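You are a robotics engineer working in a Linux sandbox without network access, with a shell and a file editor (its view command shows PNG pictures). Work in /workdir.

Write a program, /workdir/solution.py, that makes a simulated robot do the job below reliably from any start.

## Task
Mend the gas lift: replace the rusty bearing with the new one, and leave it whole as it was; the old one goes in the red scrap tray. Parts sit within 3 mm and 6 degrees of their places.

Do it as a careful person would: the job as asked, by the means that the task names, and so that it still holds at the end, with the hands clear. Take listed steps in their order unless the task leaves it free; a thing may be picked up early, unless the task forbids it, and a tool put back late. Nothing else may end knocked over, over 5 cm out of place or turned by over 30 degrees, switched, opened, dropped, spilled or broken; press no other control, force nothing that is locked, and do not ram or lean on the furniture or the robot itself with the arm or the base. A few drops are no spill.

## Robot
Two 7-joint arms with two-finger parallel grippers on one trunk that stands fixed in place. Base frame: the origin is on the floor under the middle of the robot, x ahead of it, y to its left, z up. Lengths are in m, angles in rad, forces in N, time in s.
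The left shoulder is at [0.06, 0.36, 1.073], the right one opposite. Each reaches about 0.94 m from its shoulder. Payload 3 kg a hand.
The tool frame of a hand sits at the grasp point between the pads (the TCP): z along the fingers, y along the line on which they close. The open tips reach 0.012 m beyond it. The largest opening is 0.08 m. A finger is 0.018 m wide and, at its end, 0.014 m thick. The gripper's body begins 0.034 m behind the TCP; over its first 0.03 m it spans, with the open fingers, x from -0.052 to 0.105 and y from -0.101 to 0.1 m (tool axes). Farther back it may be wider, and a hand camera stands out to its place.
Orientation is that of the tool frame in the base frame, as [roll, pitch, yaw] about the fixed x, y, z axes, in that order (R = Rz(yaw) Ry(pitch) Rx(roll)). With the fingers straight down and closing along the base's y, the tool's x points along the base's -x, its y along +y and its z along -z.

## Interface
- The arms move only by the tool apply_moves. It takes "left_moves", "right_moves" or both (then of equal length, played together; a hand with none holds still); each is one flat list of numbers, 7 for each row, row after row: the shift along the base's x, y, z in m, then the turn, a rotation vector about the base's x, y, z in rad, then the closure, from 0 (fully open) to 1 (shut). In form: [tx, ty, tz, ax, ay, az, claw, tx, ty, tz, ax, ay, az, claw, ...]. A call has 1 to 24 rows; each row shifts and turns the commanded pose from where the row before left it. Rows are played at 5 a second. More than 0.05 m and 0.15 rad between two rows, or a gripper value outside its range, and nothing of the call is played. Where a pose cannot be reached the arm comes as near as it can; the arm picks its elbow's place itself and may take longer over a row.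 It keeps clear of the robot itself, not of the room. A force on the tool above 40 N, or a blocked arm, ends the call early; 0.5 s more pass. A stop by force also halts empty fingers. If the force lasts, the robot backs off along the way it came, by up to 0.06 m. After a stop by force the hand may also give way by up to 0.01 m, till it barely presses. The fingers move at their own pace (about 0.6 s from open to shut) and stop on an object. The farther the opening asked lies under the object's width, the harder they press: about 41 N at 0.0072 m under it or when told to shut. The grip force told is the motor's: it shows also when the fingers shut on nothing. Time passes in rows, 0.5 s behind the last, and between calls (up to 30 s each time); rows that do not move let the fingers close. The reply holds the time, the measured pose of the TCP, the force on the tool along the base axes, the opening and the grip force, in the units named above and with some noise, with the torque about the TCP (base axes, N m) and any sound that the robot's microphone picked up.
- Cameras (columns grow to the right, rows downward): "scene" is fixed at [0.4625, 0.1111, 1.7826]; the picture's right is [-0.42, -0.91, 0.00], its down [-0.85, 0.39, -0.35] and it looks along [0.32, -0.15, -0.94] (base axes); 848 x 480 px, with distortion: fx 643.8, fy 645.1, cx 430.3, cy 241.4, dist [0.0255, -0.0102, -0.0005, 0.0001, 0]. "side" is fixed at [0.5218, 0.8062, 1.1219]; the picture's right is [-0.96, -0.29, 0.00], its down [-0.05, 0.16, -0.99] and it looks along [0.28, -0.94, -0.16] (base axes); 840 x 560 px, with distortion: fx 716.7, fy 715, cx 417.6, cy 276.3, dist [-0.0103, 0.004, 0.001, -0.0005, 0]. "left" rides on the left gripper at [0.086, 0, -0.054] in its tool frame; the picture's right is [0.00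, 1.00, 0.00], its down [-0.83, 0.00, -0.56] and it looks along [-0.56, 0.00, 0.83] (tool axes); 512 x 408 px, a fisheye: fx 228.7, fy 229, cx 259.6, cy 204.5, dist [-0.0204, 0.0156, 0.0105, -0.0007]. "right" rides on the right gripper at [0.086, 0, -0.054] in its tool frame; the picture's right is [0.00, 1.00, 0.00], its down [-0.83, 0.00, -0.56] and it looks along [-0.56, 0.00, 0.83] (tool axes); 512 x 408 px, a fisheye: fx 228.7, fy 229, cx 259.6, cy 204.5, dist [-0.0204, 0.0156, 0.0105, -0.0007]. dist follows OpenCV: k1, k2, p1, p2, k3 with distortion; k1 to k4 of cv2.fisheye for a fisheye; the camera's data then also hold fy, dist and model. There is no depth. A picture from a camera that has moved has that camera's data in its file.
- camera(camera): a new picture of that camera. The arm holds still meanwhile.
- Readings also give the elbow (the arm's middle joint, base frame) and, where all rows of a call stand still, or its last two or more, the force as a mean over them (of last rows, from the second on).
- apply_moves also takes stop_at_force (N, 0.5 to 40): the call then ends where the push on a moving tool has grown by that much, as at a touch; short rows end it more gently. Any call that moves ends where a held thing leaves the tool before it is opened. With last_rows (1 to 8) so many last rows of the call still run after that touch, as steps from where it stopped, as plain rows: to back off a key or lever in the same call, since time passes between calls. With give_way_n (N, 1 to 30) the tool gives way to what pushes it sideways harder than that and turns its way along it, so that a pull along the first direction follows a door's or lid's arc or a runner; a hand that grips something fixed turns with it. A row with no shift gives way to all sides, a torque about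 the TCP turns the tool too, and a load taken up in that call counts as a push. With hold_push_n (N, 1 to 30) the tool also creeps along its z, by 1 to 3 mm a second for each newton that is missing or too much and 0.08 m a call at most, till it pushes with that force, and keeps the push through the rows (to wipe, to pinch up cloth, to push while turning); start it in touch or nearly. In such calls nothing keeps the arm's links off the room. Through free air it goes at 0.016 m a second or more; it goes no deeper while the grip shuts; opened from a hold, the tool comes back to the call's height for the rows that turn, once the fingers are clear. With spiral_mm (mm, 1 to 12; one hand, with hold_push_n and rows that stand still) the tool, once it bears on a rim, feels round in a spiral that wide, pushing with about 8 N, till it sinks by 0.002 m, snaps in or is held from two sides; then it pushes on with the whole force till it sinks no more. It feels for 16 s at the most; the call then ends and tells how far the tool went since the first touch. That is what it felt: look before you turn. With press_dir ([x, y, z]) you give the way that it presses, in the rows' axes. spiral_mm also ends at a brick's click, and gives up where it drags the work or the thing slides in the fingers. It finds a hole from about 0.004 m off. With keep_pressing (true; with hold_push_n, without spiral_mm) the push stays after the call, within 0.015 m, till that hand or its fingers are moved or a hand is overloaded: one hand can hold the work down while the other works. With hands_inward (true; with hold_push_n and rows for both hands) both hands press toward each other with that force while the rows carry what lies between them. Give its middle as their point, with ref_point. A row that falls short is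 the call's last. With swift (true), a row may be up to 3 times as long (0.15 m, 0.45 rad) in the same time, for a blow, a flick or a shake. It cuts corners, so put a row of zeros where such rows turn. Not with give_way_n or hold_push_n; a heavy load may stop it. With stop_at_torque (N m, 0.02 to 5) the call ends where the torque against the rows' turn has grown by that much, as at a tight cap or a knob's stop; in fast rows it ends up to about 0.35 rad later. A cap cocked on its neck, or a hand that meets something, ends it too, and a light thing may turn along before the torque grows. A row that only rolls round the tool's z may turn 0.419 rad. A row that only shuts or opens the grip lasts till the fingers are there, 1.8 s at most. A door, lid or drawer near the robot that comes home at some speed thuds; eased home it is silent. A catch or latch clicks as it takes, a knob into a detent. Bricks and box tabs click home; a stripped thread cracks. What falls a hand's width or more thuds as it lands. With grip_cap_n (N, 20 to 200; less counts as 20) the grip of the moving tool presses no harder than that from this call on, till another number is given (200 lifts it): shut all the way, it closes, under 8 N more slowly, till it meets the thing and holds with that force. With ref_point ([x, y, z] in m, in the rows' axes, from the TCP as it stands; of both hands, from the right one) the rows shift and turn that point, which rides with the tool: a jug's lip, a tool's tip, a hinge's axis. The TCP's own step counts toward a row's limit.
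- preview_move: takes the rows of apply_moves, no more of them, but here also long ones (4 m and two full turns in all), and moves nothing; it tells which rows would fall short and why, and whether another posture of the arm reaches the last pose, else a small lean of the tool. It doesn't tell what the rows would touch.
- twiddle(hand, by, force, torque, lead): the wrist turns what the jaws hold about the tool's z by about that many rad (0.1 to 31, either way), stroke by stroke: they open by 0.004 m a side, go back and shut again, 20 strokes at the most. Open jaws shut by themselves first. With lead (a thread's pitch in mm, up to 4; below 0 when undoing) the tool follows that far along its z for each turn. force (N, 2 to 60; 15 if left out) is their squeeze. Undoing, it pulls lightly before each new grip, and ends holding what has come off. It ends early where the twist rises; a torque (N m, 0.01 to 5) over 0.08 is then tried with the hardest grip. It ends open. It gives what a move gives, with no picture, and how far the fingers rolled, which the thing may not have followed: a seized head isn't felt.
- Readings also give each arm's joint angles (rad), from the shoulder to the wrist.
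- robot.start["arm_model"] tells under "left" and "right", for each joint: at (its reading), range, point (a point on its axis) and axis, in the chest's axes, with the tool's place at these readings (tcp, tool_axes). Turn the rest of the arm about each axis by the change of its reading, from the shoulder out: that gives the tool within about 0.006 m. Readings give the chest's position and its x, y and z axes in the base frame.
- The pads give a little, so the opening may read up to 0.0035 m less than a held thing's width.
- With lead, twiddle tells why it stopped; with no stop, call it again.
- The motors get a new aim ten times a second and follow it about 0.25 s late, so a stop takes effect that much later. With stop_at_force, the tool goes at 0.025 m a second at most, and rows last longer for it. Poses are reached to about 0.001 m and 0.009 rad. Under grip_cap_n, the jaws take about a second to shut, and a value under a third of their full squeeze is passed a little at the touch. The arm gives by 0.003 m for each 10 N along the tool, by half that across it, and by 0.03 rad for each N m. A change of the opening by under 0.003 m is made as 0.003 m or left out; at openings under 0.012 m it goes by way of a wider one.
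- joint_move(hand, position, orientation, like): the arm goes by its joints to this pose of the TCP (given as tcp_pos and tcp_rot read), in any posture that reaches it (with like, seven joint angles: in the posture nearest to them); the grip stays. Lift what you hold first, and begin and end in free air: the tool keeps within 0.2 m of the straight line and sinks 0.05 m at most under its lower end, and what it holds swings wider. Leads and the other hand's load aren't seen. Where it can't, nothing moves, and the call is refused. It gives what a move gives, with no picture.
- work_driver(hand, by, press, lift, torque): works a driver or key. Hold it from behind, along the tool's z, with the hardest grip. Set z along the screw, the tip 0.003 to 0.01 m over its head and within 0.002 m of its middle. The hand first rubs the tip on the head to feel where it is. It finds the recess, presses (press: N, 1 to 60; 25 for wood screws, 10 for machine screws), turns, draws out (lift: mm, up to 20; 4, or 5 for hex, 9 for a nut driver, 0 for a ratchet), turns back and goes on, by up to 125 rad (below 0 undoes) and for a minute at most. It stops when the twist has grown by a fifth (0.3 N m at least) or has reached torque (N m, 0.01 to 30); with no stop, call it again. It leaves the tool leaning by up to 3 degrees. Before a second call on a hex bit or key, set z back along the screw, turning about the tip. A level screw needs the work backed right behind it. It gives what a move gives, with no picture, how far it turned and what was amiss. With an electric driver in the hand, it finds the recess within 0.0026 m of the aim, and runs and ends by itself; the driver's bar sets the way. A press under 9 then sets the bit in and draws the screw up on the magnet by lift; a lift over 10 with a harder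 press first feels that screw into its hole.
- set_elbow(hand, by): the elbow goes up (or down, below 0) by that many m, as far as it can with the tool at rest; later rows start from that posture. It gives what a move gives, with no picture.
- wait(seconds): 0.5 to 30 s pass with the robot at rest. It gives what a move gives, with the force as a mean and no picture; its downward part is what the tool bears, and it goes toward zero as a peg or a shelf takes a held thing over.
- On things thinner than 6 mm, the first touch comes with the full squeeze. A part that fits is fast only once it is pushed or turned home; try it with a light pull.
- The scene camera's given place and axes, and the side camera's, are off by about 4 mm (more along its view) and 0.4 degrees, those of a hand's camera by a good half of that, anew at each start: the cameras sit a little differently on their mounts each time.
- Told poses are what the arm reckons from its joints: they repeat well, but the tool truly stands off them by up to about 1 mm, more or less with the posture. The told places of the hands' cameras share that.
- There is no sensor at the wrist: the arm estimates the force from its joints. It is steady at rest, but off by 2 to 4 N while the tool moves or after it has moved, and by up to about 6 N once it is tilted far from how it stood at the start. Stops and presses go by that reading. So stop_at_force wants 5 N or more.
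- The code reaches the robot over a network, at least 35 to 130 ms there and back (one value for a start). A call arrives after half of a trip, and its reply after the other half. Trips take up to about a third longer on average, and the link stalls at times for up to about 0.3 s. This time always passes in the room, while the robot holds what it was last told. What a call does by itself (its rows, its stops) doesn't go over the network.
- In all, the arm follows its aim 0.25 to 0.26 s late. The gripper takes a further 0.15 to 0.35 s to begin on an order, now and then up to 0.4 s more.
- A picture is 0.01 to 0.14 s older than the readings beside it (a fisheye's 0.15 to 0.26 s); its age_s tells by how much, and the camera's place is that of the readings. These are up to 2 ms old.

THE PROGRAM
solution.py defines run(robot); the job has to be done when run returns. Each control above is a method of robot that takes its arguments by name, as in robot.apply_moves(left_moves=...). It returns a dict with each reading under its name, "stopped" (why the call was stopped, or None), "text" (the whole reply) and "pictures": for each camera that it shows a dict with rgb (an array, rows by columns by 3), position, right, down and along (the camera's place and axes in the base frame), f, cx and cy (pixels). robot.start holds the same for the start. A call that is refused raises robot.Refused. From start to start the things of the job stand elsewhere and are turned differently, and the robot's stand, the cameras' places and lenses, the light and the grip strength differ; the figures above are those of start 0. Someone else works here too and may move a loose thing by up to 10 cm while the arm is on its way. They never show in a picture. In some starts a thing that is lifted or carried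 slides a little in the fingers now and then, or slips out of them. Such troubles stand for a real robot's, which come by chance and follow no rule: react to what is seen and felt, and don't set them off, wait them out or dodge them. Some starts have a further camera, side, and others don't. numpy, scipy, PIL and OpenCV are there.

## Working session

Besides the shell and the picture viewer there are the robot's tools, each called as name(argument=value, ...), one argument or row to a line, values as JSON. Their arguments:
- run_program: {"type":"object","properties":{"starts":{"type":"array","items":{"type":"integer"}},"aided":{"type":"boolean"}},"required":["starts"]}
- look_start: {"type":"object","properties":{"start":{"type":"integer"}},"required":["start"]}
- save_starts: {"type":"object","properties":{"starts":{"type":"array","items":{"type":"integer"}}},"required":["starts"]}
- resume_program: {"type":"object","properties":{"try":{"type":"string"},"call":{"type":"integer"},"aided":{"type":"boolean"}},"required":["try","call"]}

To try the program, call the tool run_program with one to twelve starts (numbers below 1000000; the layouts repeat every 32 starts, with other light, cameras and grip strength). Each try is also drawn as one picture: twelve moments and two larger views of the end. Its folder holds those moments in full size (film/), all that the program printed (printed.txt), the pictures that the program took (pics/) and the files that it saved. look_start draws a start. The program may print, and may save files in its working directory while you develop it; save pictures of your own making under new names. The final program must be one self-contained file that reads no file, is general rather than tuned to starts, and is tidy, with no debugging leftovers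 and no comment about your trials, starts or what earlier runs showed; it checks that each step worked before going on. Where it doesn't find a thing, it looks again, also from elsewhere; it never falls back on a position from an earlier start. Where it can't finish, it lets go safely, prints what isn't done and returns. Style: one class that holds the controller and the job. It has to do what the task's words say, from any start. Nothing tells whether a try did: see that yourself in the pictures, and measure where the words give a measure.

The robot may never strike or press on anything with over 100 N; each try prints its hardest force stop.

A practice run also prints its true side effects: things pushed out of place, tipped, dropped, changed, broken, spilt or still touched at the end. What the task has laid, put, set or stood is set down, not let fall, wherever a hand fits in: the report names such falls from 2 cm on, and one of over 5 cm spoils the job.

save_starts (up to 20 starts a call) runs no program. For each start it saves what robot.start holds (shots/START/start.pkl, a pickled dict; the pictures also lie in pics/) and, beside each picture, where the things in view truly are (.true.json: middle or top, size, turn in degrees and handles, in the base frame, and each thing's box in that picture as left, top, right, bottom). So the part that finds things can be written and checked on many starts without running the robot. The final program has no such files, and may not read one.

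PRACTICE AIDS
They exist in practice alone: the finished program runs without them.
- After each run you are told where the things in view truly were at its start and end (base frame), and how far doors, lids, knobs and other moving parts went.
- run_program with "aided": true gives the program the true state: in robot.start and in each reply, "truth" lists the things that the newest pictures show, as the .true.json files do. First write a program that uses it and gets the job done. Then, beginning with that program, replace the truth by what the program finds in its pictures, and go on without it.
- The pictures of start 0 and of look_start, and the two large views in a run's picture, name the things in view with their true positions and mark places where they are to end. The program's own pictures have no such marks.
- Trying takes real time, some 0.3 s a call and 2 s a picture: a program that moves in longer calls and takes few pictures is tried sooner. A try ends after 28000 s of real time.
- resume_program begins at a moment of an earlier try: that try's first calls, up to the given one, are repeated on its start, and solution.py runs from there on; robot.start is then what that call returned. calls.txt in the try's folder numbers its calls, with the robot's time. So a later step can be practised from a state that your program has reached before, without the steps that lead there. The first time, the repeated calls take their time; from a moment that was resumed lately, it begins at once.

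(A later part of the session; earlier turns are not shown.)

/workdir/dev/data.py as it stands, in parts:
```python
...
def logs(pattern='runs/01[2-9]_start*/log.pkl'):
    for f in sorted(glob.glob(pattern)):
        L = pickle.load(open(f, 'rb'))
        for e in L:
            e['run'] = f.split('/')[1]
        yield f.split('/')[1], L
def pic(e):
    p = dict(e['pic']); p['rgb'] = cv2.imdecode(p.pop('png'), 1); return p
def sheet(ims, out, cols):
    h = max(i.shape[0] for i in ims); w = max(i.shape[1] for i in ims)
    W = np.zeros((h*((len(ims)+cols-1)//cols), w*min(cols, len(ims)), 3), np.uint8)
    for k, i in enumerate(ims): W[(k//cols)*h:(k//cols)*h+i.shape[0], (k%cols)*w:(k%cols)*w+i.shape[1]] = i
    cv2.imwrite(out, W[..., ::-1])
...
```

View /workdir/v/a.png

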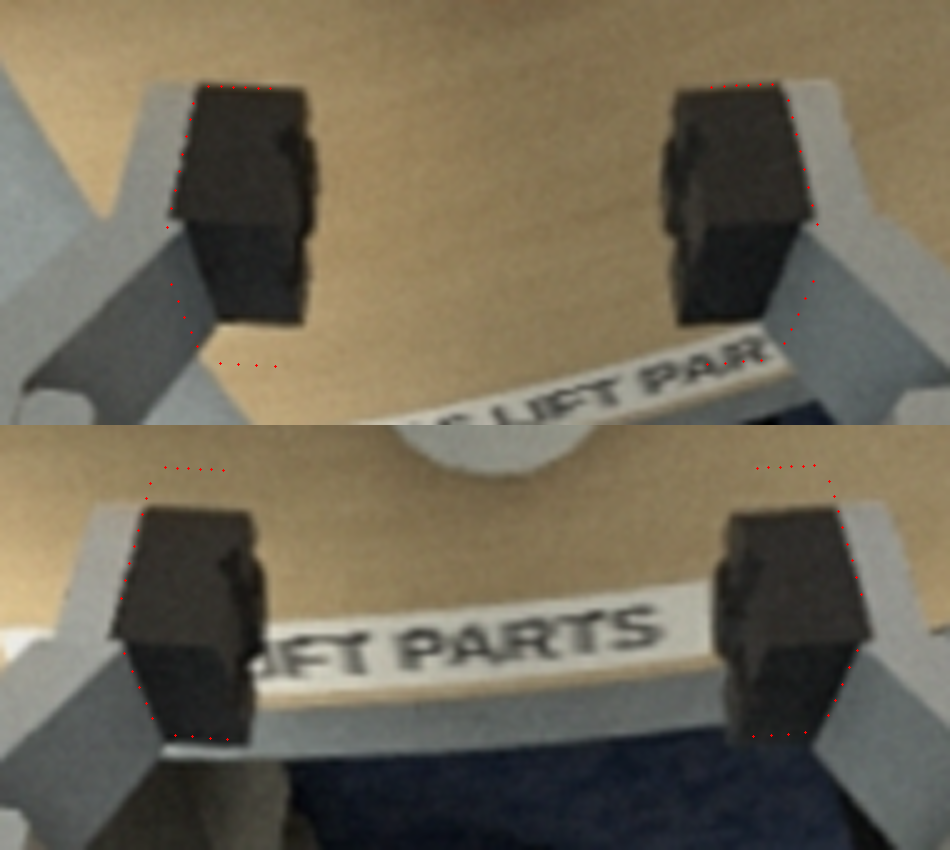

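```bash
cd /workdir; ls; ls dev runs; wc -l dev/*.py; cat dev/core.py
```

```text
dev
pics
runs
shots
solution.py
start0
v
dev:
aid1.py
base.py
cal1.py
core.py
data.py
e1.py
e2.py
e3.py
e4.py
e5.py
e6.py
e7.py
e8.py
mont.py
vis.py

runs:
003_start0
004_start0
005_start0
006_start0
007_start0
008_start0
009_start0
010_start0
011_start0
012_start1
012_start2
013_start10
013_start3
013_start4
013_start5
013_start6
013_start7
013_start8
013_start9
   66 dev/aid1.py
   52 dev/base.py
   32 dev/cal1.py
  456 dev/core.py
   18 dev/data.py
   21 dev/e1.py
   34 dev/e2.py
    7 dev/e3.py
   22 dev/e4.py
   16 dev/e5.py
   14 dev/e6.py
   41 dev/e7.py
   41 dev/e8.py
   17 dev/mont.py
   70 dev/vis.py
  907 total
"""Mend the gas lift: strip it, swap the bearing, and build it up again."""
from collections import namedtuple

import cv2
import numpy as np
from scipy.optimize import least_squares
from scipy.spatial.transform import Rotation

# Sizes are in m. "seat" is the height of a part's underside over the board when it is on the
# rod; "tips" is how far over that underside the fingertips take it.
Part = namedtuple("Part", "name radius height seat tips")
CAP = Part("cap", 0.010, 0.016, 0.164, 0.0008)
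WASHER = Part("washer", 0.015, 0.008, 0.155, 0.0008)
COLUMN = Part("column", 0.025, 0.105, 0.050, 0.080)
OLD = Part("rusty bearing", 0.013, 0.012, 0.138, 0.0015)
NEW = Part("new bearing", 0.013, 0.012, 0.138, 0.0012)
ROD_TOP = 0.171
BOARD = np.array([0.60, 0.29, 0.009])
BASE = np.array([0.13, 0.13, 0.020])
TRAY = np.array([0.11, 0.09, 0.022])
TRAY_FLOOR = 0.004

UP = np.array([0.0, 0.0, 1.0])
SIDE = {"left": 1, "right": -1}
MAX_OPENING = 0.08
TILTS = np.radians([15, 22, 29])
HOVER = 0.055

Lie = namedtuple("Lie", "centre axis")
Grip = namedtuple("Grip", "part offset")


class Trouble(Exception):
    """A step went wrong in a way that another attempt may mend."""


class Stuck(Exception):
    """The job cannot go on."""


def level(angle):
    return np.array([np.cos(angle), np.sin(angle), 0.0])


def unit(vector):
    return vector / np.linalg.norm(vector)


def tool_axes(yaw, tilt):
    """Tool frame with the camera on the side of `yaw` and the fingers leaning that way by `tilt`."""
    x = level(yaw) * np.cos(tilt) + UP * np.sin(tilt)
    z = level(yaw) * np.sin(tilt) - UP * np.cos(tilt)
    return np.column_stack([x, np.cross(z, x), z])


def tip_drop(tilt):
    """How far the lowest edge of the fingertips lies under the TCP."""
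    return 0.012 * np.cos(tilt) + 0.009 * abs(np.sin(tilt))


def raised(pose, by):
    return pose + [0, 0, by, 0, 0]


class GasLiftMender:
    """Poses are arrays of [x, y, z, yaw, tilt]; see tool_axes."""

    def __init__(self, robot):
        self.robot = robot
        self.now = robot.start
        self.heard = ""
        self.aim = {h: (self.tcp(h), self.axes(h)) for h in SIDE}
        self.pose = {h: np.r_[self.tcp(h), SIDE[h] * np.pi, 0.0] for h in SIDE}
        self.claw = {h: 0.0 for h in SIDE}
        self.grip = {h: None for h in SIDE}
        chest = np.array(robot.start["chest position"])
        self.shoulder = {h: chest + robot.start["arm_model"][h]["point"][0] for h in SIDE}
        self.main = None
        self.floor = None
        self.rod = None
        self.base_yaw = None
        self.board = None
        self.tray = None
        self.stack = [OLD, COLUMN, WASHER, CAP]
        self.loose = {}

    # ---- arms ----

    def tcp(self, hand):
        return np.array(self.now[hand + "_tcp_pos"])

    def axes(self, hand):
        return Rotation.from_euler("xyz", self.now[hand + "_tcp_rot"]).as_matrix()

    def opening(self, hand):
        return self.now[hand + "_gripper_width"]

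    def play(self, hand, steps, **options):
        rows = [float(v) for step in steps for v in (*step, self.claw[hand])]
        self.now = self.robot.apply_moves(**{hand + "_moves": rows}, **options)
        self.heard += " ".join(l for l in self.now["text"].splitlines() if l.startswith("heard"))
        return self.now["stopped"] or ""

    def go(self, hand, goal, step=0.03, touch=None):
        """Moves straight to a pose. With `touch` (N) it ends at a contact and then returns True."""
        start = self.pose[hand].copy()
        change = goal - start
        count = int(max(1, np.ceil(np.linalg.norm(change[:3]) / step), np.ceil(np.linalg.norm(change[3:]) / 0.12)))
        path = [start + change * (i + 1) / count for i in range(count)]
        options = {"stop_at_force": touch} if touch else {}
        for first in range(0, count, 24):
            steps = []
            for pose in path[first:first + 24]:
                place, axes = pose[:3], tool_axes(*pose[3:])
                turn = Rotation.from_matrix(axes @ self.aim[hand][1].T).as_rotvec()
                steps.append((*(place - self.aim[hand][0]), *turn))
                self.aim[hand], self.pose[hand] = (place, axes), pose
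            stopped = self.play(hand, steps, **options)
            if stopped:
                done = (self.tcp(hand) - start[:3]) @ change[:3] / max(change[:3] @ change[:3], 1e-9)
                self.pose[hand] = start + change * np.clip(done, 0, 1)
                if "on the row's line" in stopped:
                    self.aim[hand] = (self.pose[hand][:3], self.aim[hand][1])
                    return True
                self.take_measured_aim(hand)
                raise Trouble(stopped)
        return False

    def take_measured_aim(self, hand):
        self.aim[hand] = (self.tcp(hand), self.axes(hand))
        self.pose[hand] = np.r_[self.tcp(hand), self.pose[hand][3:]]

    def set_opening(self, hand, width):
        self.claw[hand] = float(np.clip(1 - width / MAX_OPENING, 0, 1))
        self.play(hand, [np.zeros(6)] * 2)

    def pause(self, seconds):
        self.now = self.robot.wait(seconds=seconds)

    # ---- reach and clearance ----

    def bearing_to(self, hand, place):
        offset = place[:2] - self.shoulder[hand][:2]
        return np.arctan2(offset[1], offset[0])

    def wrist(self, hand, pose):
        along = tool_axes(*pose[3:])[:, 2]
        behind = pose[:3] - 0.207 * along
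        inward = self.shoulder[hand] - behind
        return behind + 0.088 * unit(inward - (inward @ along) * along)

    def reaches(self, hand, pose):
        return np.linalg.norm(self.wrist(hand, pose) - self.shoulder[hand]) < 0.70

    @staticmethod
    def box_points(centre, yaw, size, solid):
        xs, ys = (np.linspace(-s / 2, s / 2, int(s / 0.008) + 2) for s in size[:2])
        grid = np.array([(x, y) for x in xs for y in ys if solid or x in xs[[0, -1]] or y in ys[[0, -1]]])
        flat = centre + np.outer(grid[:, 0], level(yaw)) + np.outer(grid[:, 1], level(yaw + np.pi / 2))
        return np.vstack([flat + UP * size[2] * share for share in (0.5, 1.0)])

    @staticmethod
    def cylinder_points(centre, axis, radius, height):
        across = unit(np.cross(axis, [0.6, 0.3, 0.2]))
        angles = np.linspace(0, 2 * np.pi, 16, endpoint=False)
        ring = radius * (np.outer(np.cos(angles), across) + np.outer(np.sin(angles), np.cross(axis, across)))
        ring = np.vstack([ring, np.zeros(3)])
        return np.vstack([centre + ring + axis * s for s in np.linspace(-height / 2, height / 2, int(height / 0.01) + 2)])

    def obstacles(self, but=None):
        """Points on everything that stands on the table."""
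        foot = np.r_[self.rod, self.floor]
        clouds = [self.box_points(foot, self.base_yaw, BASE, True),
                  self.cylinder_points(foot + UP * 0.03, UP, 0.035, 0.02),
                  self.cylinder_points(foot + UP * 0.085, UP, 0.014, 0.106),
                  self.cylinder_points(foot + UP * (ROD_TOP - 0.02), UP, 0.005, 0.04),
                  self.box_points(np.r_[self.tray[:2], self.floor], self.tray[2], TRAY, False)]
        lies = {**self.loose, **{part: self.seated(part) for part in self.stack}}
        clouds += [self.cylinder_points(*lie, part.radius, part.height) for part, lie in lies.items() if part is not but]
        sideways, away = level(self.board[2]), level(self.board[2] - np.pi / 2)
        leaflet = np.r_[self.board[:2], self.floor] + away * (BOARD[1] / 2 + 0.04)
        clouds.append([leaflet + sideways * s + (UP + away * 0.45) * z
                       for s in np.arange(-0.3, 0.31, 0.02) for z in np.arange(0, 0.27, 0.02)])
        return np.vstack(clouds)

    def seated(self, part):
        return Lie(np.r_[self.rod, self.floor + part.seat + part.height / 2], UP)

    def clearance(self, hand, pose, width, points):
        """Least distance from the points to the hand, its wrist and its load."""
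        local = (points - pose[:3]) @ tool_axes(*pose[3:])
        local[:, 1] = abs(local[:, 1])
        half = width / 2
        boxes = [([-0.009, half, -0.008], [0.009, half + 0.015, 0.012]),
                 ([-0.011, half, -0.036], [0.011, half + 0.027, -0.008]),
                 ([-0.030, -1, -0.125], [0.030, 0.103, -0.034]),
                 ([-0.052, -1, -0.085], [0.105, 0.022, -0.034]),
                 ([-0.055, -1, -0.300], [0.055, 0.055, -0.100])]
        gaps = [np.linalg.norm(local - np.clip(local, low, high), axis=1).min() for low, high in boxes]
        wrist = points - self.wrist(hand, pose)
        gaps.append(np.hypot(np.maximum(np.hypot(wrist[:, 0], wrist[:, 1]) - 0.06, 0), np.minimum(wrist[:, 2], 0)).min() - 0.07)
        return min(gaps)

    def stances(self, hand, place, tilts=TILTS):
        """The hand's yaws and tilts for work at a place, the most natural first."""
        rolls = np.radians(np.r_[0, 15, -15, 30:271:15])
        ahead = self.bearing_to(hand, place)
        return [(ahead + SIDE[hand] * roll, tilt) for roll in rolls for tilt in tilts]

    def work_pose(self, hand, place, part, points, tilts=TILTS, margin=0.008):
        """A clear pose in which the hand holds `part` with its underside at `place`, or None."""
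        width = min(2 * part.radius + 0.016, MAX_OPENING)
        for yaw, tilt in self.stances(hand, place, tilts):
            pose = np.r_[place + UP * (part.tips + tip_drop(tilt)), yaw, tilt]
            if self.reaches(hand, pose) and self.clearance(hand, pose, width, points) > margin:
                return pose
        return None

    def rod_pose(self, part, tilt):
        place = np.r_[self.rod, self.floor + part.seat + part.tips + tip_drop(tilt)]
        return np.r_[place, self.bearing_to(self.main, place), tilt]

    def rod_tilts(self):
        """The tilts at which the main hand can lift the column off the rod."""
        return [t for t in TILTS if self.reaches(self.main, raised(self.rod_pose(COLUMN, t), ROD_TOP - COLUMN.seat + 0.015))]

    def travel(self, hand, goal):
        """Goes up as far as need be, across, and down to a pose in free air."""
        points = self.obstacles()
        start, grip = self.pose[hand], self.grip[hand]
        count = int(np.linalg.norm((goal - start)[:2]) / 0.015 + abs(goal[3] - start[3]) / 0.15) + 2
        height = max(start[2], goal[2])
        while height < self.floor + 0.3:
            way = [np.r_[p[:2], height, p[3:]] for p in np.linspace(start, goal, count)]
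            if all(self.passes(hand, pose, grip, points) for pose in way):
                break
            height += 0.01
        for pose in (np.r_[start[:2], height, start[3:]], np.r_[goal[:2], height, goal[3:]], goal):
            if np.abs(pose - self.pose[hand]).max() > 1e-4:
                self.go(hand, pose)
        if np.linalg.norm(self.tcp(hand) - goal[:3]) > 0.005:
            raise Trouble(f"the {hand} arm fell short")

    def passes(self, hand, pose, grip, points):
        if grip:
            load = points - (pose[:3] + grip.offset @ tool_axes(*pose[3:]).T)
            near = np.hypot(load[:, 0], load[:, 1]) < grip.part.radius + 0.02
            if (load[near, 2] > -grip.part.height / 2 - 0.012).any():
                return False
        return self.clearance(hand, pose, self.opening(hand), points) > 0.012

    def rest(self, hand):
        """Takes a hand up and out to its own side, clear of the other one and of the scene camera's view."""
        place = self.shoulder[hand] + [0.36, SIDE[hand] * 0.08, 0.02]
        goal = np.r_[place, self.bearing_to(hand, place), TILTS[0]]
        if np.abs(goal - self.pose[hand]).max() > 0.01:
            self.go(hand, np.r_[self.pose[hand][:2], max(self.pose[hand][2], goal[2] - 0.08), self.pose[hand][3:]], step=0.045)
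            self.go(hand, goal, step=0.045)

    def use(self, hand):
        for other in SIDE:
            if other != hand:
                self.rest(other)

    def free_spots(self, part, near):
        """Places on the board with room for a part, the nearest to a point first."""
        grid = np.array([(a, b) for a in np.arange(-0.26, 0.261, 0.01) for b in np.arange(-0.10, 0.101, 0.01)])
        spots = np.r_[self.board[:2], self.floor] + np.outer(grid[:, 0], level(self.board[2])) + np.outer(grid[:, 1], level(self.board[2] + np.pi / 2))
        points = np.vstack([self.obstacles(but=part), np.r_[self.tray[:2], self.floor]])
        room = np.array([np.linalg.norm(points[:, :2] - s[:2], axis=1).min() for s in spots])
        spots = spots[room > part.radius + 0.035]
        return spots[np.argsort(np.linalg.norm(spots[:, :2] - near[:2], axis=1))]

    def choose_spot(self, part, near, users):
        """A free spot that each (hand, tilts) of `users` can work at; gives the first user's pose."""
        points = self.obstacles(but=part)
        for margin in (0.025, 0.008):
            for spot in self.free_spots(part, near):
                poses = []
                for hand, tilts in users:
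                    poses.append(self.work_pose(hand, spot, part, points, tilts, margin))
                    if poses[-1] is None or abs(poses[-1][3] - self.bearing_to(hand, spot)) > 0.01 / margin:
                        break
                else:
                    return spot, poses[0]
        raise Stuck(f"there is no free spot for the {part.name}")

    # ---- handling ----

    def shut_on(self, hand, part, lie):
        self.set_opening(hand, 0)
        if not -0.0035 < self.opening(hand) - 2 * part.radius < 0.0025:
            raise Trouble(f"the fingers did not meet the {part.name}")
        self.grip[hand] = Grip(part, (lie.centre - self.tcp(hand)) @ self.axes(hand))
        self.check_grip(hand, standing=True)

    def let_go(self, hand):
        self.set_opening(hand, self.opening(hand) + 0.014)
        self.grip[hand] = None

    def pose_for(self, hand, place, yaw, tilt):
        """The pose that brings the held part's underside to a place."""
        part, offset = self.grip[hand]
        return np.r_[place + UP * part.height / 2 - tool_axes(yaw, tilt) @ offset, yaw, tilt]

    def take_off(self, part):
        """Draws the topmost part off the rod."""
        hand = self.main
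        self.use(hand)
        pose = self.rod_pose(part, self.rod_tilts()[0])
        clear = ROD_TOP + 0.015 - part.seat
        self.claw[hand] = 1 - min(2 * part.radius + 0.022, MAX_OPENING) / MAX_OPENING
        self.travel(hand, raised(pose, max(ROD_TOP + 0.025 - part.seat - part.tips, 0.04)))
        self.check_stack(hand)
        pose = self.rod_pose(part, pose[4])
        self.go(hand, pose, step=0.005, touch=6)
        if self.tcp(hand)[2] > pose[2] + 0.003:
            raise Trouble(f"the hand met something over the {part.name}")
        self.shut_on(hand, part, self.seated(part))
        self.stack.remove(part)
        self.go(hand, raised(pose, max(clear, 0.035)), step=0.004 if part is CAP else 0.01)
        if self.tcp(hand)[2] < pose[2] + clear - 0.005:
            raise Trouble(f"the {part.name} did not come off")

    def pick_up(self, part, hands):
        """Takes a loose part with the first of the (hand, tilts) that can get at it; gives that hand."""
        for _ in range(4):
            lie = self.loose[part]
            place = lie.centre - UP * part.height / 2
            points = self.obstacles(but=part)
            options = [(hand, self.work_pose(hand, place, part, points, tilts, margin)) for margin in (0.015, 0.003) for hand, tilts in hands]
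            hand, pose = next((o for o in options if o[1] is not None), (None, None))
            if hand is None:
                raise Stuck(f"no hand can get at the {part.name}")
            self.use(hand)
            self.claw[hand] = 1 - min(2 * part.radius + 0.016, MAX_OPENING) / MAX_OPENING
            self.travel(hand, raised(pose, HOVER + part.height - part.tips - 0.012))
            self.find_loose(part, hand)
            shift = self.loose[part].centre - lie.centre
            if np.linalg.norm(shift) < 0.008:
                break
        else:
            raise Trouble(f"the {part.name} is not found at one place")
        pose[:3] += shift
        self.go(hand, np.r_[pose[:2], self.pose[hand][2:]])
        self.go(hand, pose, step=0.005, touch=6)
        if self.tcp(hand)[2] > pose[2] + 0.003:
            raise Trouble(f"the hand met something over the {part.name}")
        self.shut_on(hand, part, self.loose[part])
        del self.loose[part]
        self.go(hand, raised(pose, 0.025), step=0.01)
        return hand

    def set_down(self, hand, place, yaw):
        part = self.grip[hand].part
        pose = self.pose_for(hand, place, yaw, self.pose[hand][4])
        self.travel(hand, raised(pose, 0.035))
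        self.go(hand, raised(pose, -0.006), step=0.004, touch=5)
        if self.tcp(hand)[2] > pose[2] + 0.012:
            raise Trouble(f"something is in the way of the {part.name}")
        self.let_go(hand)
        self.loose[part] = Lie(place + UP * part.height / 2, UP)
        self.go(hand, raised(pose, HOVER + part.height - part.tips - 0.012))
        self.find_loose(part, hand)

    def put_on(self):
        """Threads the held part onto the rod, down to its seat."""
        hand = self.main
        part = self.grip[hand].part
        seat = np.r_[self.rod, self.floor + part.seat]
        stance = self.bearing_to(hand, seat), self.pose[hand][4]
        self.travel(hand, raised(self.pose_for(hand, seat, *stance), ROD_TOP + 0.02 - part.seat))
        self.check_grip(hand, standing=False)
        pose = self.pose_for(hand, seat, *stance)
        self.go(hand, np.r_[pose[:2], self.pose[hand][2:]])
        self.go(hand, raised(pose, -0.005), step=0.004, touch=6)
        for _ in range(4):
            if self.tcp(hand)[2] < pose[2] + 0.0025:
                break
            stopped = self.play(hand, [np.zeros(6)] * 3, hold_push_n=8, spiral_mm=4, press_dir=[0, 0, -1])
            self.take_measured_aim(hand)
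            if "left the tool" in stopped:
                raise Trouble(stopped)
        else:
            raise Trouble(f"the {part.name} does not go onto the rod")
        if part is CAP:
            self.press_home(hand)
        self.let_go(hand)
        self.stack.append(part)
        self.go(hand, raised(pose, max(ROD_TOP + 0.025 - part.seat - part.tips, 0.04)), step=0.015)
        self.check_stack(hand)

    def press_home(self, hand):
        self.heard = ""
        start = self.pose[hand]
        for _ in range(14):
            self.go(hand, raised(self.pose[hand], -0.002))
            if "snap" in self.heard or self.now[hand + "_wrist_force"][2] > 36:
                break
        self.go(hand, start, step=0.005)

    # ---- the job ----

    def other(self):
        return next(h for h in SIDE if h != self.main)

    def park(self, part):
        self.take_off(part)
        hand = self.main
        aside = np.r_[self.rod, self.floor] + level(self.board[2]) * SIDE[hand] * 0.15
        spot, pose = self.choose_spot(part, aside, [(hand, [self.pose[hand][4]])])
        self.set_down(hand, spot, pose[3])

    def hand_over(self, hand, taker, tilts):
        part = self.grip[hand].part
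        between = np.r_[self.rod, self.floor] - level(self.board[2]) * SIDE[self.main] * 0.1 - [0.05, 0, 0]
        spot, pose = self.choose_spot(part, between, [(hand, [self.pose[hand][4]]), (taker, tilts)])
        self.set_down(hand, spot, pose[3])

    def scrap(self, part):
        if part in self.stack:
            self.take_off(part)
            hand = self.main
        else:
            hand = self.pick_up(part, [(self.other(), TILTS), (self.main, TILTS)])
        for _ in range(3):
            place = np.r_[self.tray[:2], self.floor + TRAY_FLOOR]
            pose = self.work_pose(hand, place, part, self.obstacles(), [self.pose[hand][4]], 0.003)
            if pose is not None:
                return self.set_down(hand, place, pose[3])
            taker = next(h for h in SIDE if h != hand)
            self.hand_over(hand, taker, TILTS[:1])
            hand = self.pick_up(part, [(taker, [t for t in TILTS if self.work_pose(taker, place, part, self.obstacles(), [t], 0.003) is not None])])

    def fit(self, part):
        for _ in range(3):
            hand = self.pick_up(part, [(self.main, self.rod_tilts()), (self.other(), TILTS)])
            if hand == self.main:
                return self.put_on()
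            self.hand_over(hand, self.main, self.rod_tilts()[:1])

    def run(self):
        self.survey()
        steps = [(self.park, CAP), (self.park, WASHER), (self.park, COLUMN), (self.scrap, OLD),
                 (self.fit, NEW), (self.fit, COLUMN), (self.fit, WASHER), (self.fit, CAP)]
        for step, part in steps:
            for _ in range(4):
                try:
                    step(part)
                    break
                except Trouble as trouble:
                    print(f"{part.name}: {trouble}")
                    if self.recover(step, part):
                        break
        for hand in SIDE:
            self.rest(hand)
```

```bash
cd /workdir; cat dev/aid1.py dev/data.py dev/vis.py dev/cal1.py dev/mont.py
```

```text
import pickle, time
NAMES = {CAP: 'retaining cap', WASHER: 'nylon washer', COLUMN: 'lift column', OLD: 'rusty bearing', NEW: 'new bearing'}
class Aided(GasLiftMender):
    def __init__(self, robot):
        super().__init__(robot); self.truth = {}; self.log = []; self.note(robot.start)
    def note(self, rep):
        for t in rep.get('truth') or []: self.truth[t['name']] = t
    def shot(self, cam, tag, part=None):
        rep = self.robot.camera(camera=cam); self.note(rep); p = dict(rep['pictures'][cam])
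        p['png'] = cv2.imencode('.png', p.pop('rgb'))[1]
        self.log.append(dict(cam=cam, tag=tag, part=part and part.name, pic=p, truth=dict(self.truth), seen=[t['name'] for t in rep['truth']], now={k: v for k, v in self.now.items() if k not in ('pictures', 'truth', 'arm_model')}, grip={h: g and (g.part.name, g.offset) for h, g in self.grip.items()}, stack=[q.name for q in self.stack], floor=self.floor))
    def play(self, hand, steps, **o):
        r = super().play(hand, steps, **o)
        heard = [l for l in self.now['text'].splitlines() if l.startswith('heard')]
        if heard or 'spiral_mm' in o or (r and "row's line" not in r): print('   t=%.0f' % self.now['time_s'], hand, self.tcp(hand), 'F', self.now[hand+'_wrist_force'], heard, 'SPIRAL' if 'spiral_mm' in o else '', r[:100])
        return r
    def survey(self):
        self.floor = 0.749
        for h in SIDE: self.rest(h)
        self.shot('scene', 'survey')
        T = self.truth; self.rod = np.array(T['clamped gas cylinder']['centre'][:2]); self.base_yaw = np.radians(T['clamped gas cylinder']['yaw'])
        self.main = 'left'; h = 'left'
        az = self.bearing_to(h, self.rod)
        self.go(h, np.r_[np.r_[self.rod, 1.03] - 0.07*level(az), az, TILTS[0]], step=0.045)
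        self.shot(h, 'overview')
        b = T['gas lift parts board']; self.board = np.r_[b['centre'][:2], np.radians(b['yaw']+180)]
        self.tray = np.r_[T['red scrap tray']['top'][:2], np.radians(T['red scrap tray']['yaw'])]
        self.loose[NEW] = Lie(np.array(T['new bearing']['centre']), UP)
        print('board', self.board, 'leaflet', T.get('leaflet', {}).get('centre'), T.get('leaflet', {}).get('yaw'))
    def check_stack(self, hand): self.shot(hand, 'stack')
    def check_grip(self, hand, standing):
        part = self.grip[hand].part
        self.shot(hand, 'grip0' if standing else 'grip1', part)
        t = self.truth[NAMES[part]]
        d = (np.array(t['centre']) - self.tcp(hand)) @ self.axes(hand) - self.grip[hand].offset
        if np.abs(d).max() > 0.0015 or t['tilt'] > 1: print('   GRIP', part.name, standing, (d*1000).round(1), 'tilt', t['tilt'])
    def find_loose(self, part, hand):
        self.shot(hand, 'loose', part)
        t = self.truth[NAMES[part]]
        if np.linalg.norm(t['centre'] - self.loose.get(part, Lie(np.zeros(3), UP)).centre) > 0.004 or t['tilt']: print('   LOOSE', part.name, t['centre'], 'was', self.loose.get(part, [None])[0], 'tilt', t['tilt'])
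        self.loose[part] = Lie(np.array(t['centre']), UP)
        t = self.truth['red scrap tray']
        if np.linalg.norm(self.tray[:2] - t['top'][:2]) > 0.003: print('   TRAY moved', t['top'])
        self.tray = np.r_[t['top'][:2], np.radians(t['yaw'])]
    def recover(self, step, part):
        self.pause(2)
        for h in SIDE:
            if self.grip[h] and self.opening(h) > 0.01: raise Stuck('holding')
            self.grip[h] = None
            if self.pose[h][0] > 0.5:
                self.set_opening(h, 2*part.radius+0.016); self.go(h, np.r_[self.pose[h][:2], 1.0, self.pose[h][3:]]); self.shot(h, 'recover', part); self.rest(h)
        self.shot('scene', 'recover', part)
        t = self.truth[NAMES[part]]; c = np.array(t['centre']); print('   AFTER', part.name, c, 'tilt', t['tilt'], 'from rod', np.linalg.norm(c[:2]-self.rod).round(3))
        if np.linalg.norm(c - self.seated(part).centre) < 0.003:
            if part not in self.stack: self.stack.append(part)
            return step == self.fit
        if t['tilt'] > 3: raise Stuck('lying')
        self.loose[part] = Lie(c, UP)
        return step == self.park

def run(robot):
    m = Aided(robot)
    try: m.run(); print('DONE', m.now['time_s'], time.process_time())
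    except Stuck as e: print('STUCK', e)
    finally: pickle.dump(m.log, open('log.pkl', 'wb'))
import pickle, glob, cv2, numpy as np
from scipy.spatial.transform import Rotation
np.set_printoptions(precision=4, suppress=True, linewidth=200)
def logs(pattern='runs/01[2-9]_start*/log.pkl'):
    for f in sorted(glob.glob(pattern)):
        L = pickle.load(open(f, 'rb'))
        for e in L:
            e['run'] = f.split('/')[1]
        yield f.split('/')[1], L
def pic(e):
    p = dict(e['pic']); p['rgb'] = cv2.imdecode(p.pop('png'), 1); return p
def sheet(ims, out, cols):
    h = max(i.shape[0] for i in ims); w = max(i.shape[1] for i in ims)
    W = np.zeros((h*((len(ims)+cols-1)//cols), w*min(cols, len(ims)), 3), np.uint8)
    for k, i in enumerate(ims): W[(k//cols)*h:(k//cols)*h+i.shape[0], (k%cols)*w:(k%cols)*w+i.shape[1]] = i
    cv2.imwrite(out, W[..., ::-1])
def crop(rgb, box, s):
    return cv2.resize(rgb[box[1]:box[3], box[0]:box[2]], None, fx=s, fy=s, interpolation=cv2.INTER_CUBIC)
import itertools
import cv2, numpy as np
from collections import namedtuple
from scipy.spatial.transform import Rotation
UP = np.array([0, 0, 1.])
View = namedtuple("View", "place axes focal middle dist fisheye rgb lab")
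def unit(v): return v / np.linalg.norm(v, axis=-1, keepdims=True)
def level(a): return np.array([np.cos(a), np.sin(a), 0.0])

def view_of(picture):
    rgb = cv2.GaussianBlur(picture["rgb"].astype(np.float32) / 255, (0, 0), 0.6)
    lab = cv2.cvtColor(rgb, cv2.COLOR_RGB2Lab) * np.float32([1, 1.5, 1.5])
    return View(np.array(picture["position"]), np.array([picture[k] for k in ("right", "down", "along")]),
                np.array([picture["f"], picture.get("fy", picture["f"])]), np.array([picture["cx"], picture["cy"]]),
                np.array(picture.get("dist", np.zeros(5)), float), picture.get("model") == "fisheye", rgb, lab)

def project(view, points):
    x, y, z = np.moveaxis((points - view.place) @ view.axes.T, -1, 0)
    k = view.dist
    if view.fisheye:
        across = np.hypot(x, y) + 1e-12
        angle = np.arctan2(across, z)
        scale = angle * np.polyval([k[3], k[2], k[1], k[0], 1], angle ** 2) / across
        u, v = x * scale, y * scale
    else:
        x, y = x / z, y / z
        square = x * x + y * y
        scale = np.polyval([k[4], k[1], k[0], 1], square)
        u = x * scale + 2 * k[2] * x * y + k[3] * (square + 2 * x * x)
        v = y * scale + 2 * k[3] * x * y + k[2] * (square + 2 * y * y)
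    return np.stack([u, v], -1) * view.focal + view.middle

def sample(image, pixels):
    pixels = np.float32(pixels)
    return cv2.remap(image, pixels[..., 0], pixels[..., 1], cv2.INTER_LINEAR, borderMode=cv2.BORDER_REPLICATE)

def match(view, outline, guess, spans, dark_inside=False, debug=None):
    """Fits outline(params) -> (points, tangents, shown) to the picture's edges."""
    params, spans = np.array(guess, float), np.array(spans, float)
    for coarse in (True, False, False):
        points, tangents, shown = outline(params)
        pixels = project(view, points[shown])
        along = unit(project(view, (points + 1e-4 * tangents)[shown]) - pixels)
        normals = np.column_stack([along[:, 1], -along[:, 0]])
        slopes = np.column_stack([((project(view, outline(params + 0.01 * s)[0][shown]) - pixels) * normals).sum(1) * 100
                                  for s in np.diag(spans)])
        width = int(np.abs(slopes).sum(1).max() * 4) + 8 if coarse else 8
        offsets = np.arange(-width - 3, width + 4) / 4
        colours = sample(view.lab, pixels[:, None] + offsets[:, None] * normals[:, None])
        steps = colours[:, 6:] - colours[:, :-6]
        strength = np.maximum(steps[..., 0], 0) if dark_inside else np.linalg.norm(steps, axis=2)
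        rows = np.arange(len(pixels))
        if coarse:
            counts = np.clip(np.abs(slopes).max(0) / 0.8, 1, 14).astype(int)
            grid = np.array(list(itertools.product(*(np.linspace(-1, 1, 2 * n + 1) for n in counts))))
            votes = np.tanh(strength / 14)[rows, np.rint(grid @ slopes.T * 4).astype(int) + width].mean(1)
            params += grid[np.argmax(votes - 0.02 * (grid ** 2).mean(1))] * spans
            continue
        peak = np.argmax(strength * np.exp(-(offsets[3:-3] / 2.5) ** 2), axis=1).clip(1, 2 * width - 1)
        near = np.exp(-((offsets[3:-3] - offsets[3:-3][peak, None]) / 0.8) ** 2) * strength ** 4 + 1e-9
        misses = (near * offsets[3:-3]).sum(1) / near.sum(1)
        trust = np.tanh(strength[rows, peak] / 10) ** 2
        change = np.zeros(len(params))
        for _ in range(6):
            weight = trust / (1 + ((misses - slopes @ change) / 0.5) ** 2)
            change = np.linalg.solve(slopes.T @ (slopes * weight[:, None]) + np.eye(len(params)), slopes.T @ (weight * misses))
        params += change * spans
    rest = misses - slopes @ change
    if debug is not None: debug.update(rest=rest, trust=trust, pixels=pixels, shown=shown, normals=normals)
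    return params, float(np.mean(trust * np.exp(-(rest / 0.9) ** 2)))
import sys; sys.path.insert(0,'dev')
from data import *; from vis import *
from scipy.optimize import least_squares
def pad_edges(w, m):
    xa, zt, yo, zr, xb, yo2 = m
    P=[]; T=[]
    for s in (1,-1):
        h=w/2
        for a,b,n in [((xa,h+.002,zt),(xa,h+yo-.001,zt),6),((xa,h+yo2,zt-.002),(xa,h+yo,zr+.003),8),((xa-.004,h+yo,zr),(xb+.003,h+yo,zr),5),((xb,h+yo-.0015,zr),(xb,h+.002,zr),4)]:
            a=np.array(a)*[1,s,1]; b=np.array(b)*[1,s,1]
            P+=list(np.linspace(a,b,n)); T+=[unit(b-a)*s]*n
    return np.array(P),np.array(T)
def toolview(e):
    h=e['cam']; R=Rotation.from_euler('xyz',e['now'][h+'_tcp_rot']).as_matrix(); v=view_of(pic(e))
    return v._replace(place=(v.place-e['now'][h+'_tcp_pos'])@R, axes=v.axes@R), e['now'][h+'_gripper_width']
M0=np.array([0.009,0.012,0.0085,-0.006,-0.009,0.0085])
def cal(v,w,m,dbg=None):
    P,T=pad_edges(w,m)
    return match(v,lambda q:(P+q,T,np.ones(len(P),bool)),np.zeros(3),[0.005]*3,True,dbg)
if __name__=='__main__':
    ims=[]
    for r,L in logs():
        for e in L:
            if e['cam']=='scene' or e['tag'] not in('loose','overview'): continue
            v,w=toolview(e); d={}
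            q,s=cal(v,w,M0,d)
            if r.endswith(('t1','t3')): print(r,e['cam'],e['tag'],w,(q*1000).round(2),round(s,2), [d['rest'][a:b].mean().round(2) for a,b in ((0,6),(6,14),(14,19),(19,23))])
            if len(ims)<2 and e['tag']=='loose':
                im=crop(pic(e)['rgb'],(165,250,355,335),5)
                for p in d['pixels']: cv2.circle(im,tuple(np.rint((p-[165,250]+.5)*5-.5).astype(int)),1,(255,0,0),-1)
                ims.append(im)
    sheet(ims,'v/a.png',1)
import sys
from PIL import Image, ImageDraw
def mont(files, out, cols=3, crop=None, scale=1.0):
    ims=[]
    for f in files:
        im=Image.open(f).convert('RGB')
        if crop: im=im.crop(crop)
        im=im.resize((int(im.width*scale),int(im.height*scale)),Image.LANCZOS)
        ImageDraw.Draw(im).text((2,2),f.split('/')[-1][:-4],fill=(255,255,0))
        ims.append(im)
    w=max(i.width for i in ims); h=max(i.height for i in ims)
    W=Image.new('RGB',(w*min(cols,len(ims)),h*((len(ims)+cols-1)//cols)))
    for k,i in enumerate(ims): W.paste(i,((k%cols)*w,(k//cols)*h))
    W.save(out)
if __name__=='__main__':
    out=sys.argv[1]; cols=int(sys.argv[2]); scale=float(sys.argv[3]); crop=None if sys.argv[4]=='-' else tuple(map(int,sys.argv[4].split(',')))
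    mont(sys.argv[5:],out,cols,crop,scale)
```

```bash
cd /workdir; cat > /tmp/a.py <<'E'
import sys; sys.path.insert(0,'dev')
from data import *
for r,L in logs('runs/012_start1/log.pkl'):
    for i,e in enumerate(L): print(i,e['cam'],e['tag'],e['part'],e['stack'])
    ims=[cv2.resize(pic(e)['rgb'],(384,306)) for e in L if e['cam']!='scene'][:20]
    sheet(ims,'v/a.png',5)
E
python3 /tmp/a.py
```

```text
0 scene survey None ['rusty bearing', 'column', 'washer', 'cap']
1 left overview None ['rusty bearing', 'column', 'washer', 'cap']
2 left stack None ['rusty bearing', 'column', 'washer', 'cap']
3 left grip0 cap ['rusty bearing', 'column', 'washer', 'cap']
4 left loose cap ['rusty bearing', 'column', 'washer']
5 left stack None ['rusty bearing', 'column', 'washer']
6 left grip0 washer ['rusty bearing', 'column', 'washer']
7 left loose washer ['rusty bearing', 'column']
8 left stack None ['rusty bearing', 'column']
9 left grip0 column ['rusty bearing', 'column']
10 left loose column ['rusty bearing']
11 left stack None ['rusty bearing']
12 left grip0 rusty bearing ['rusty bearing']
13 left loose rusty bearing []
14 right loose rusty bearing []
15 right grip0 rusty bearing []
16 right loose rusty bearing []
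17 left loose new bearing []
18 left grip0 new bearing []
19 left grip1 new bearing []
20 left stack None ['new bearing']
21 left loose column ['new bearing']
22 left grip0 column ['new bearing']
23 left grip1 column ['new bearing']
24 left stack None ['new bearing', 'column']
25 left loose washer ['new bearing', 'column']
26 left grip0 washer ['new bearing', 'column']
27 left grip1 washer ['new bearing', 'column']
28 left stack None ['new bearing', 'column', 'washer']
29 left loose cap ['new bearing', 'column', 'washer']
30 left grip0 cap ['new bearing', 'column', 'washer']
31 left grip1 cap ['new bearing', 'column', 'washer']
32 left stack None ['new bearing', 'column', 'washer', 'cap']
```

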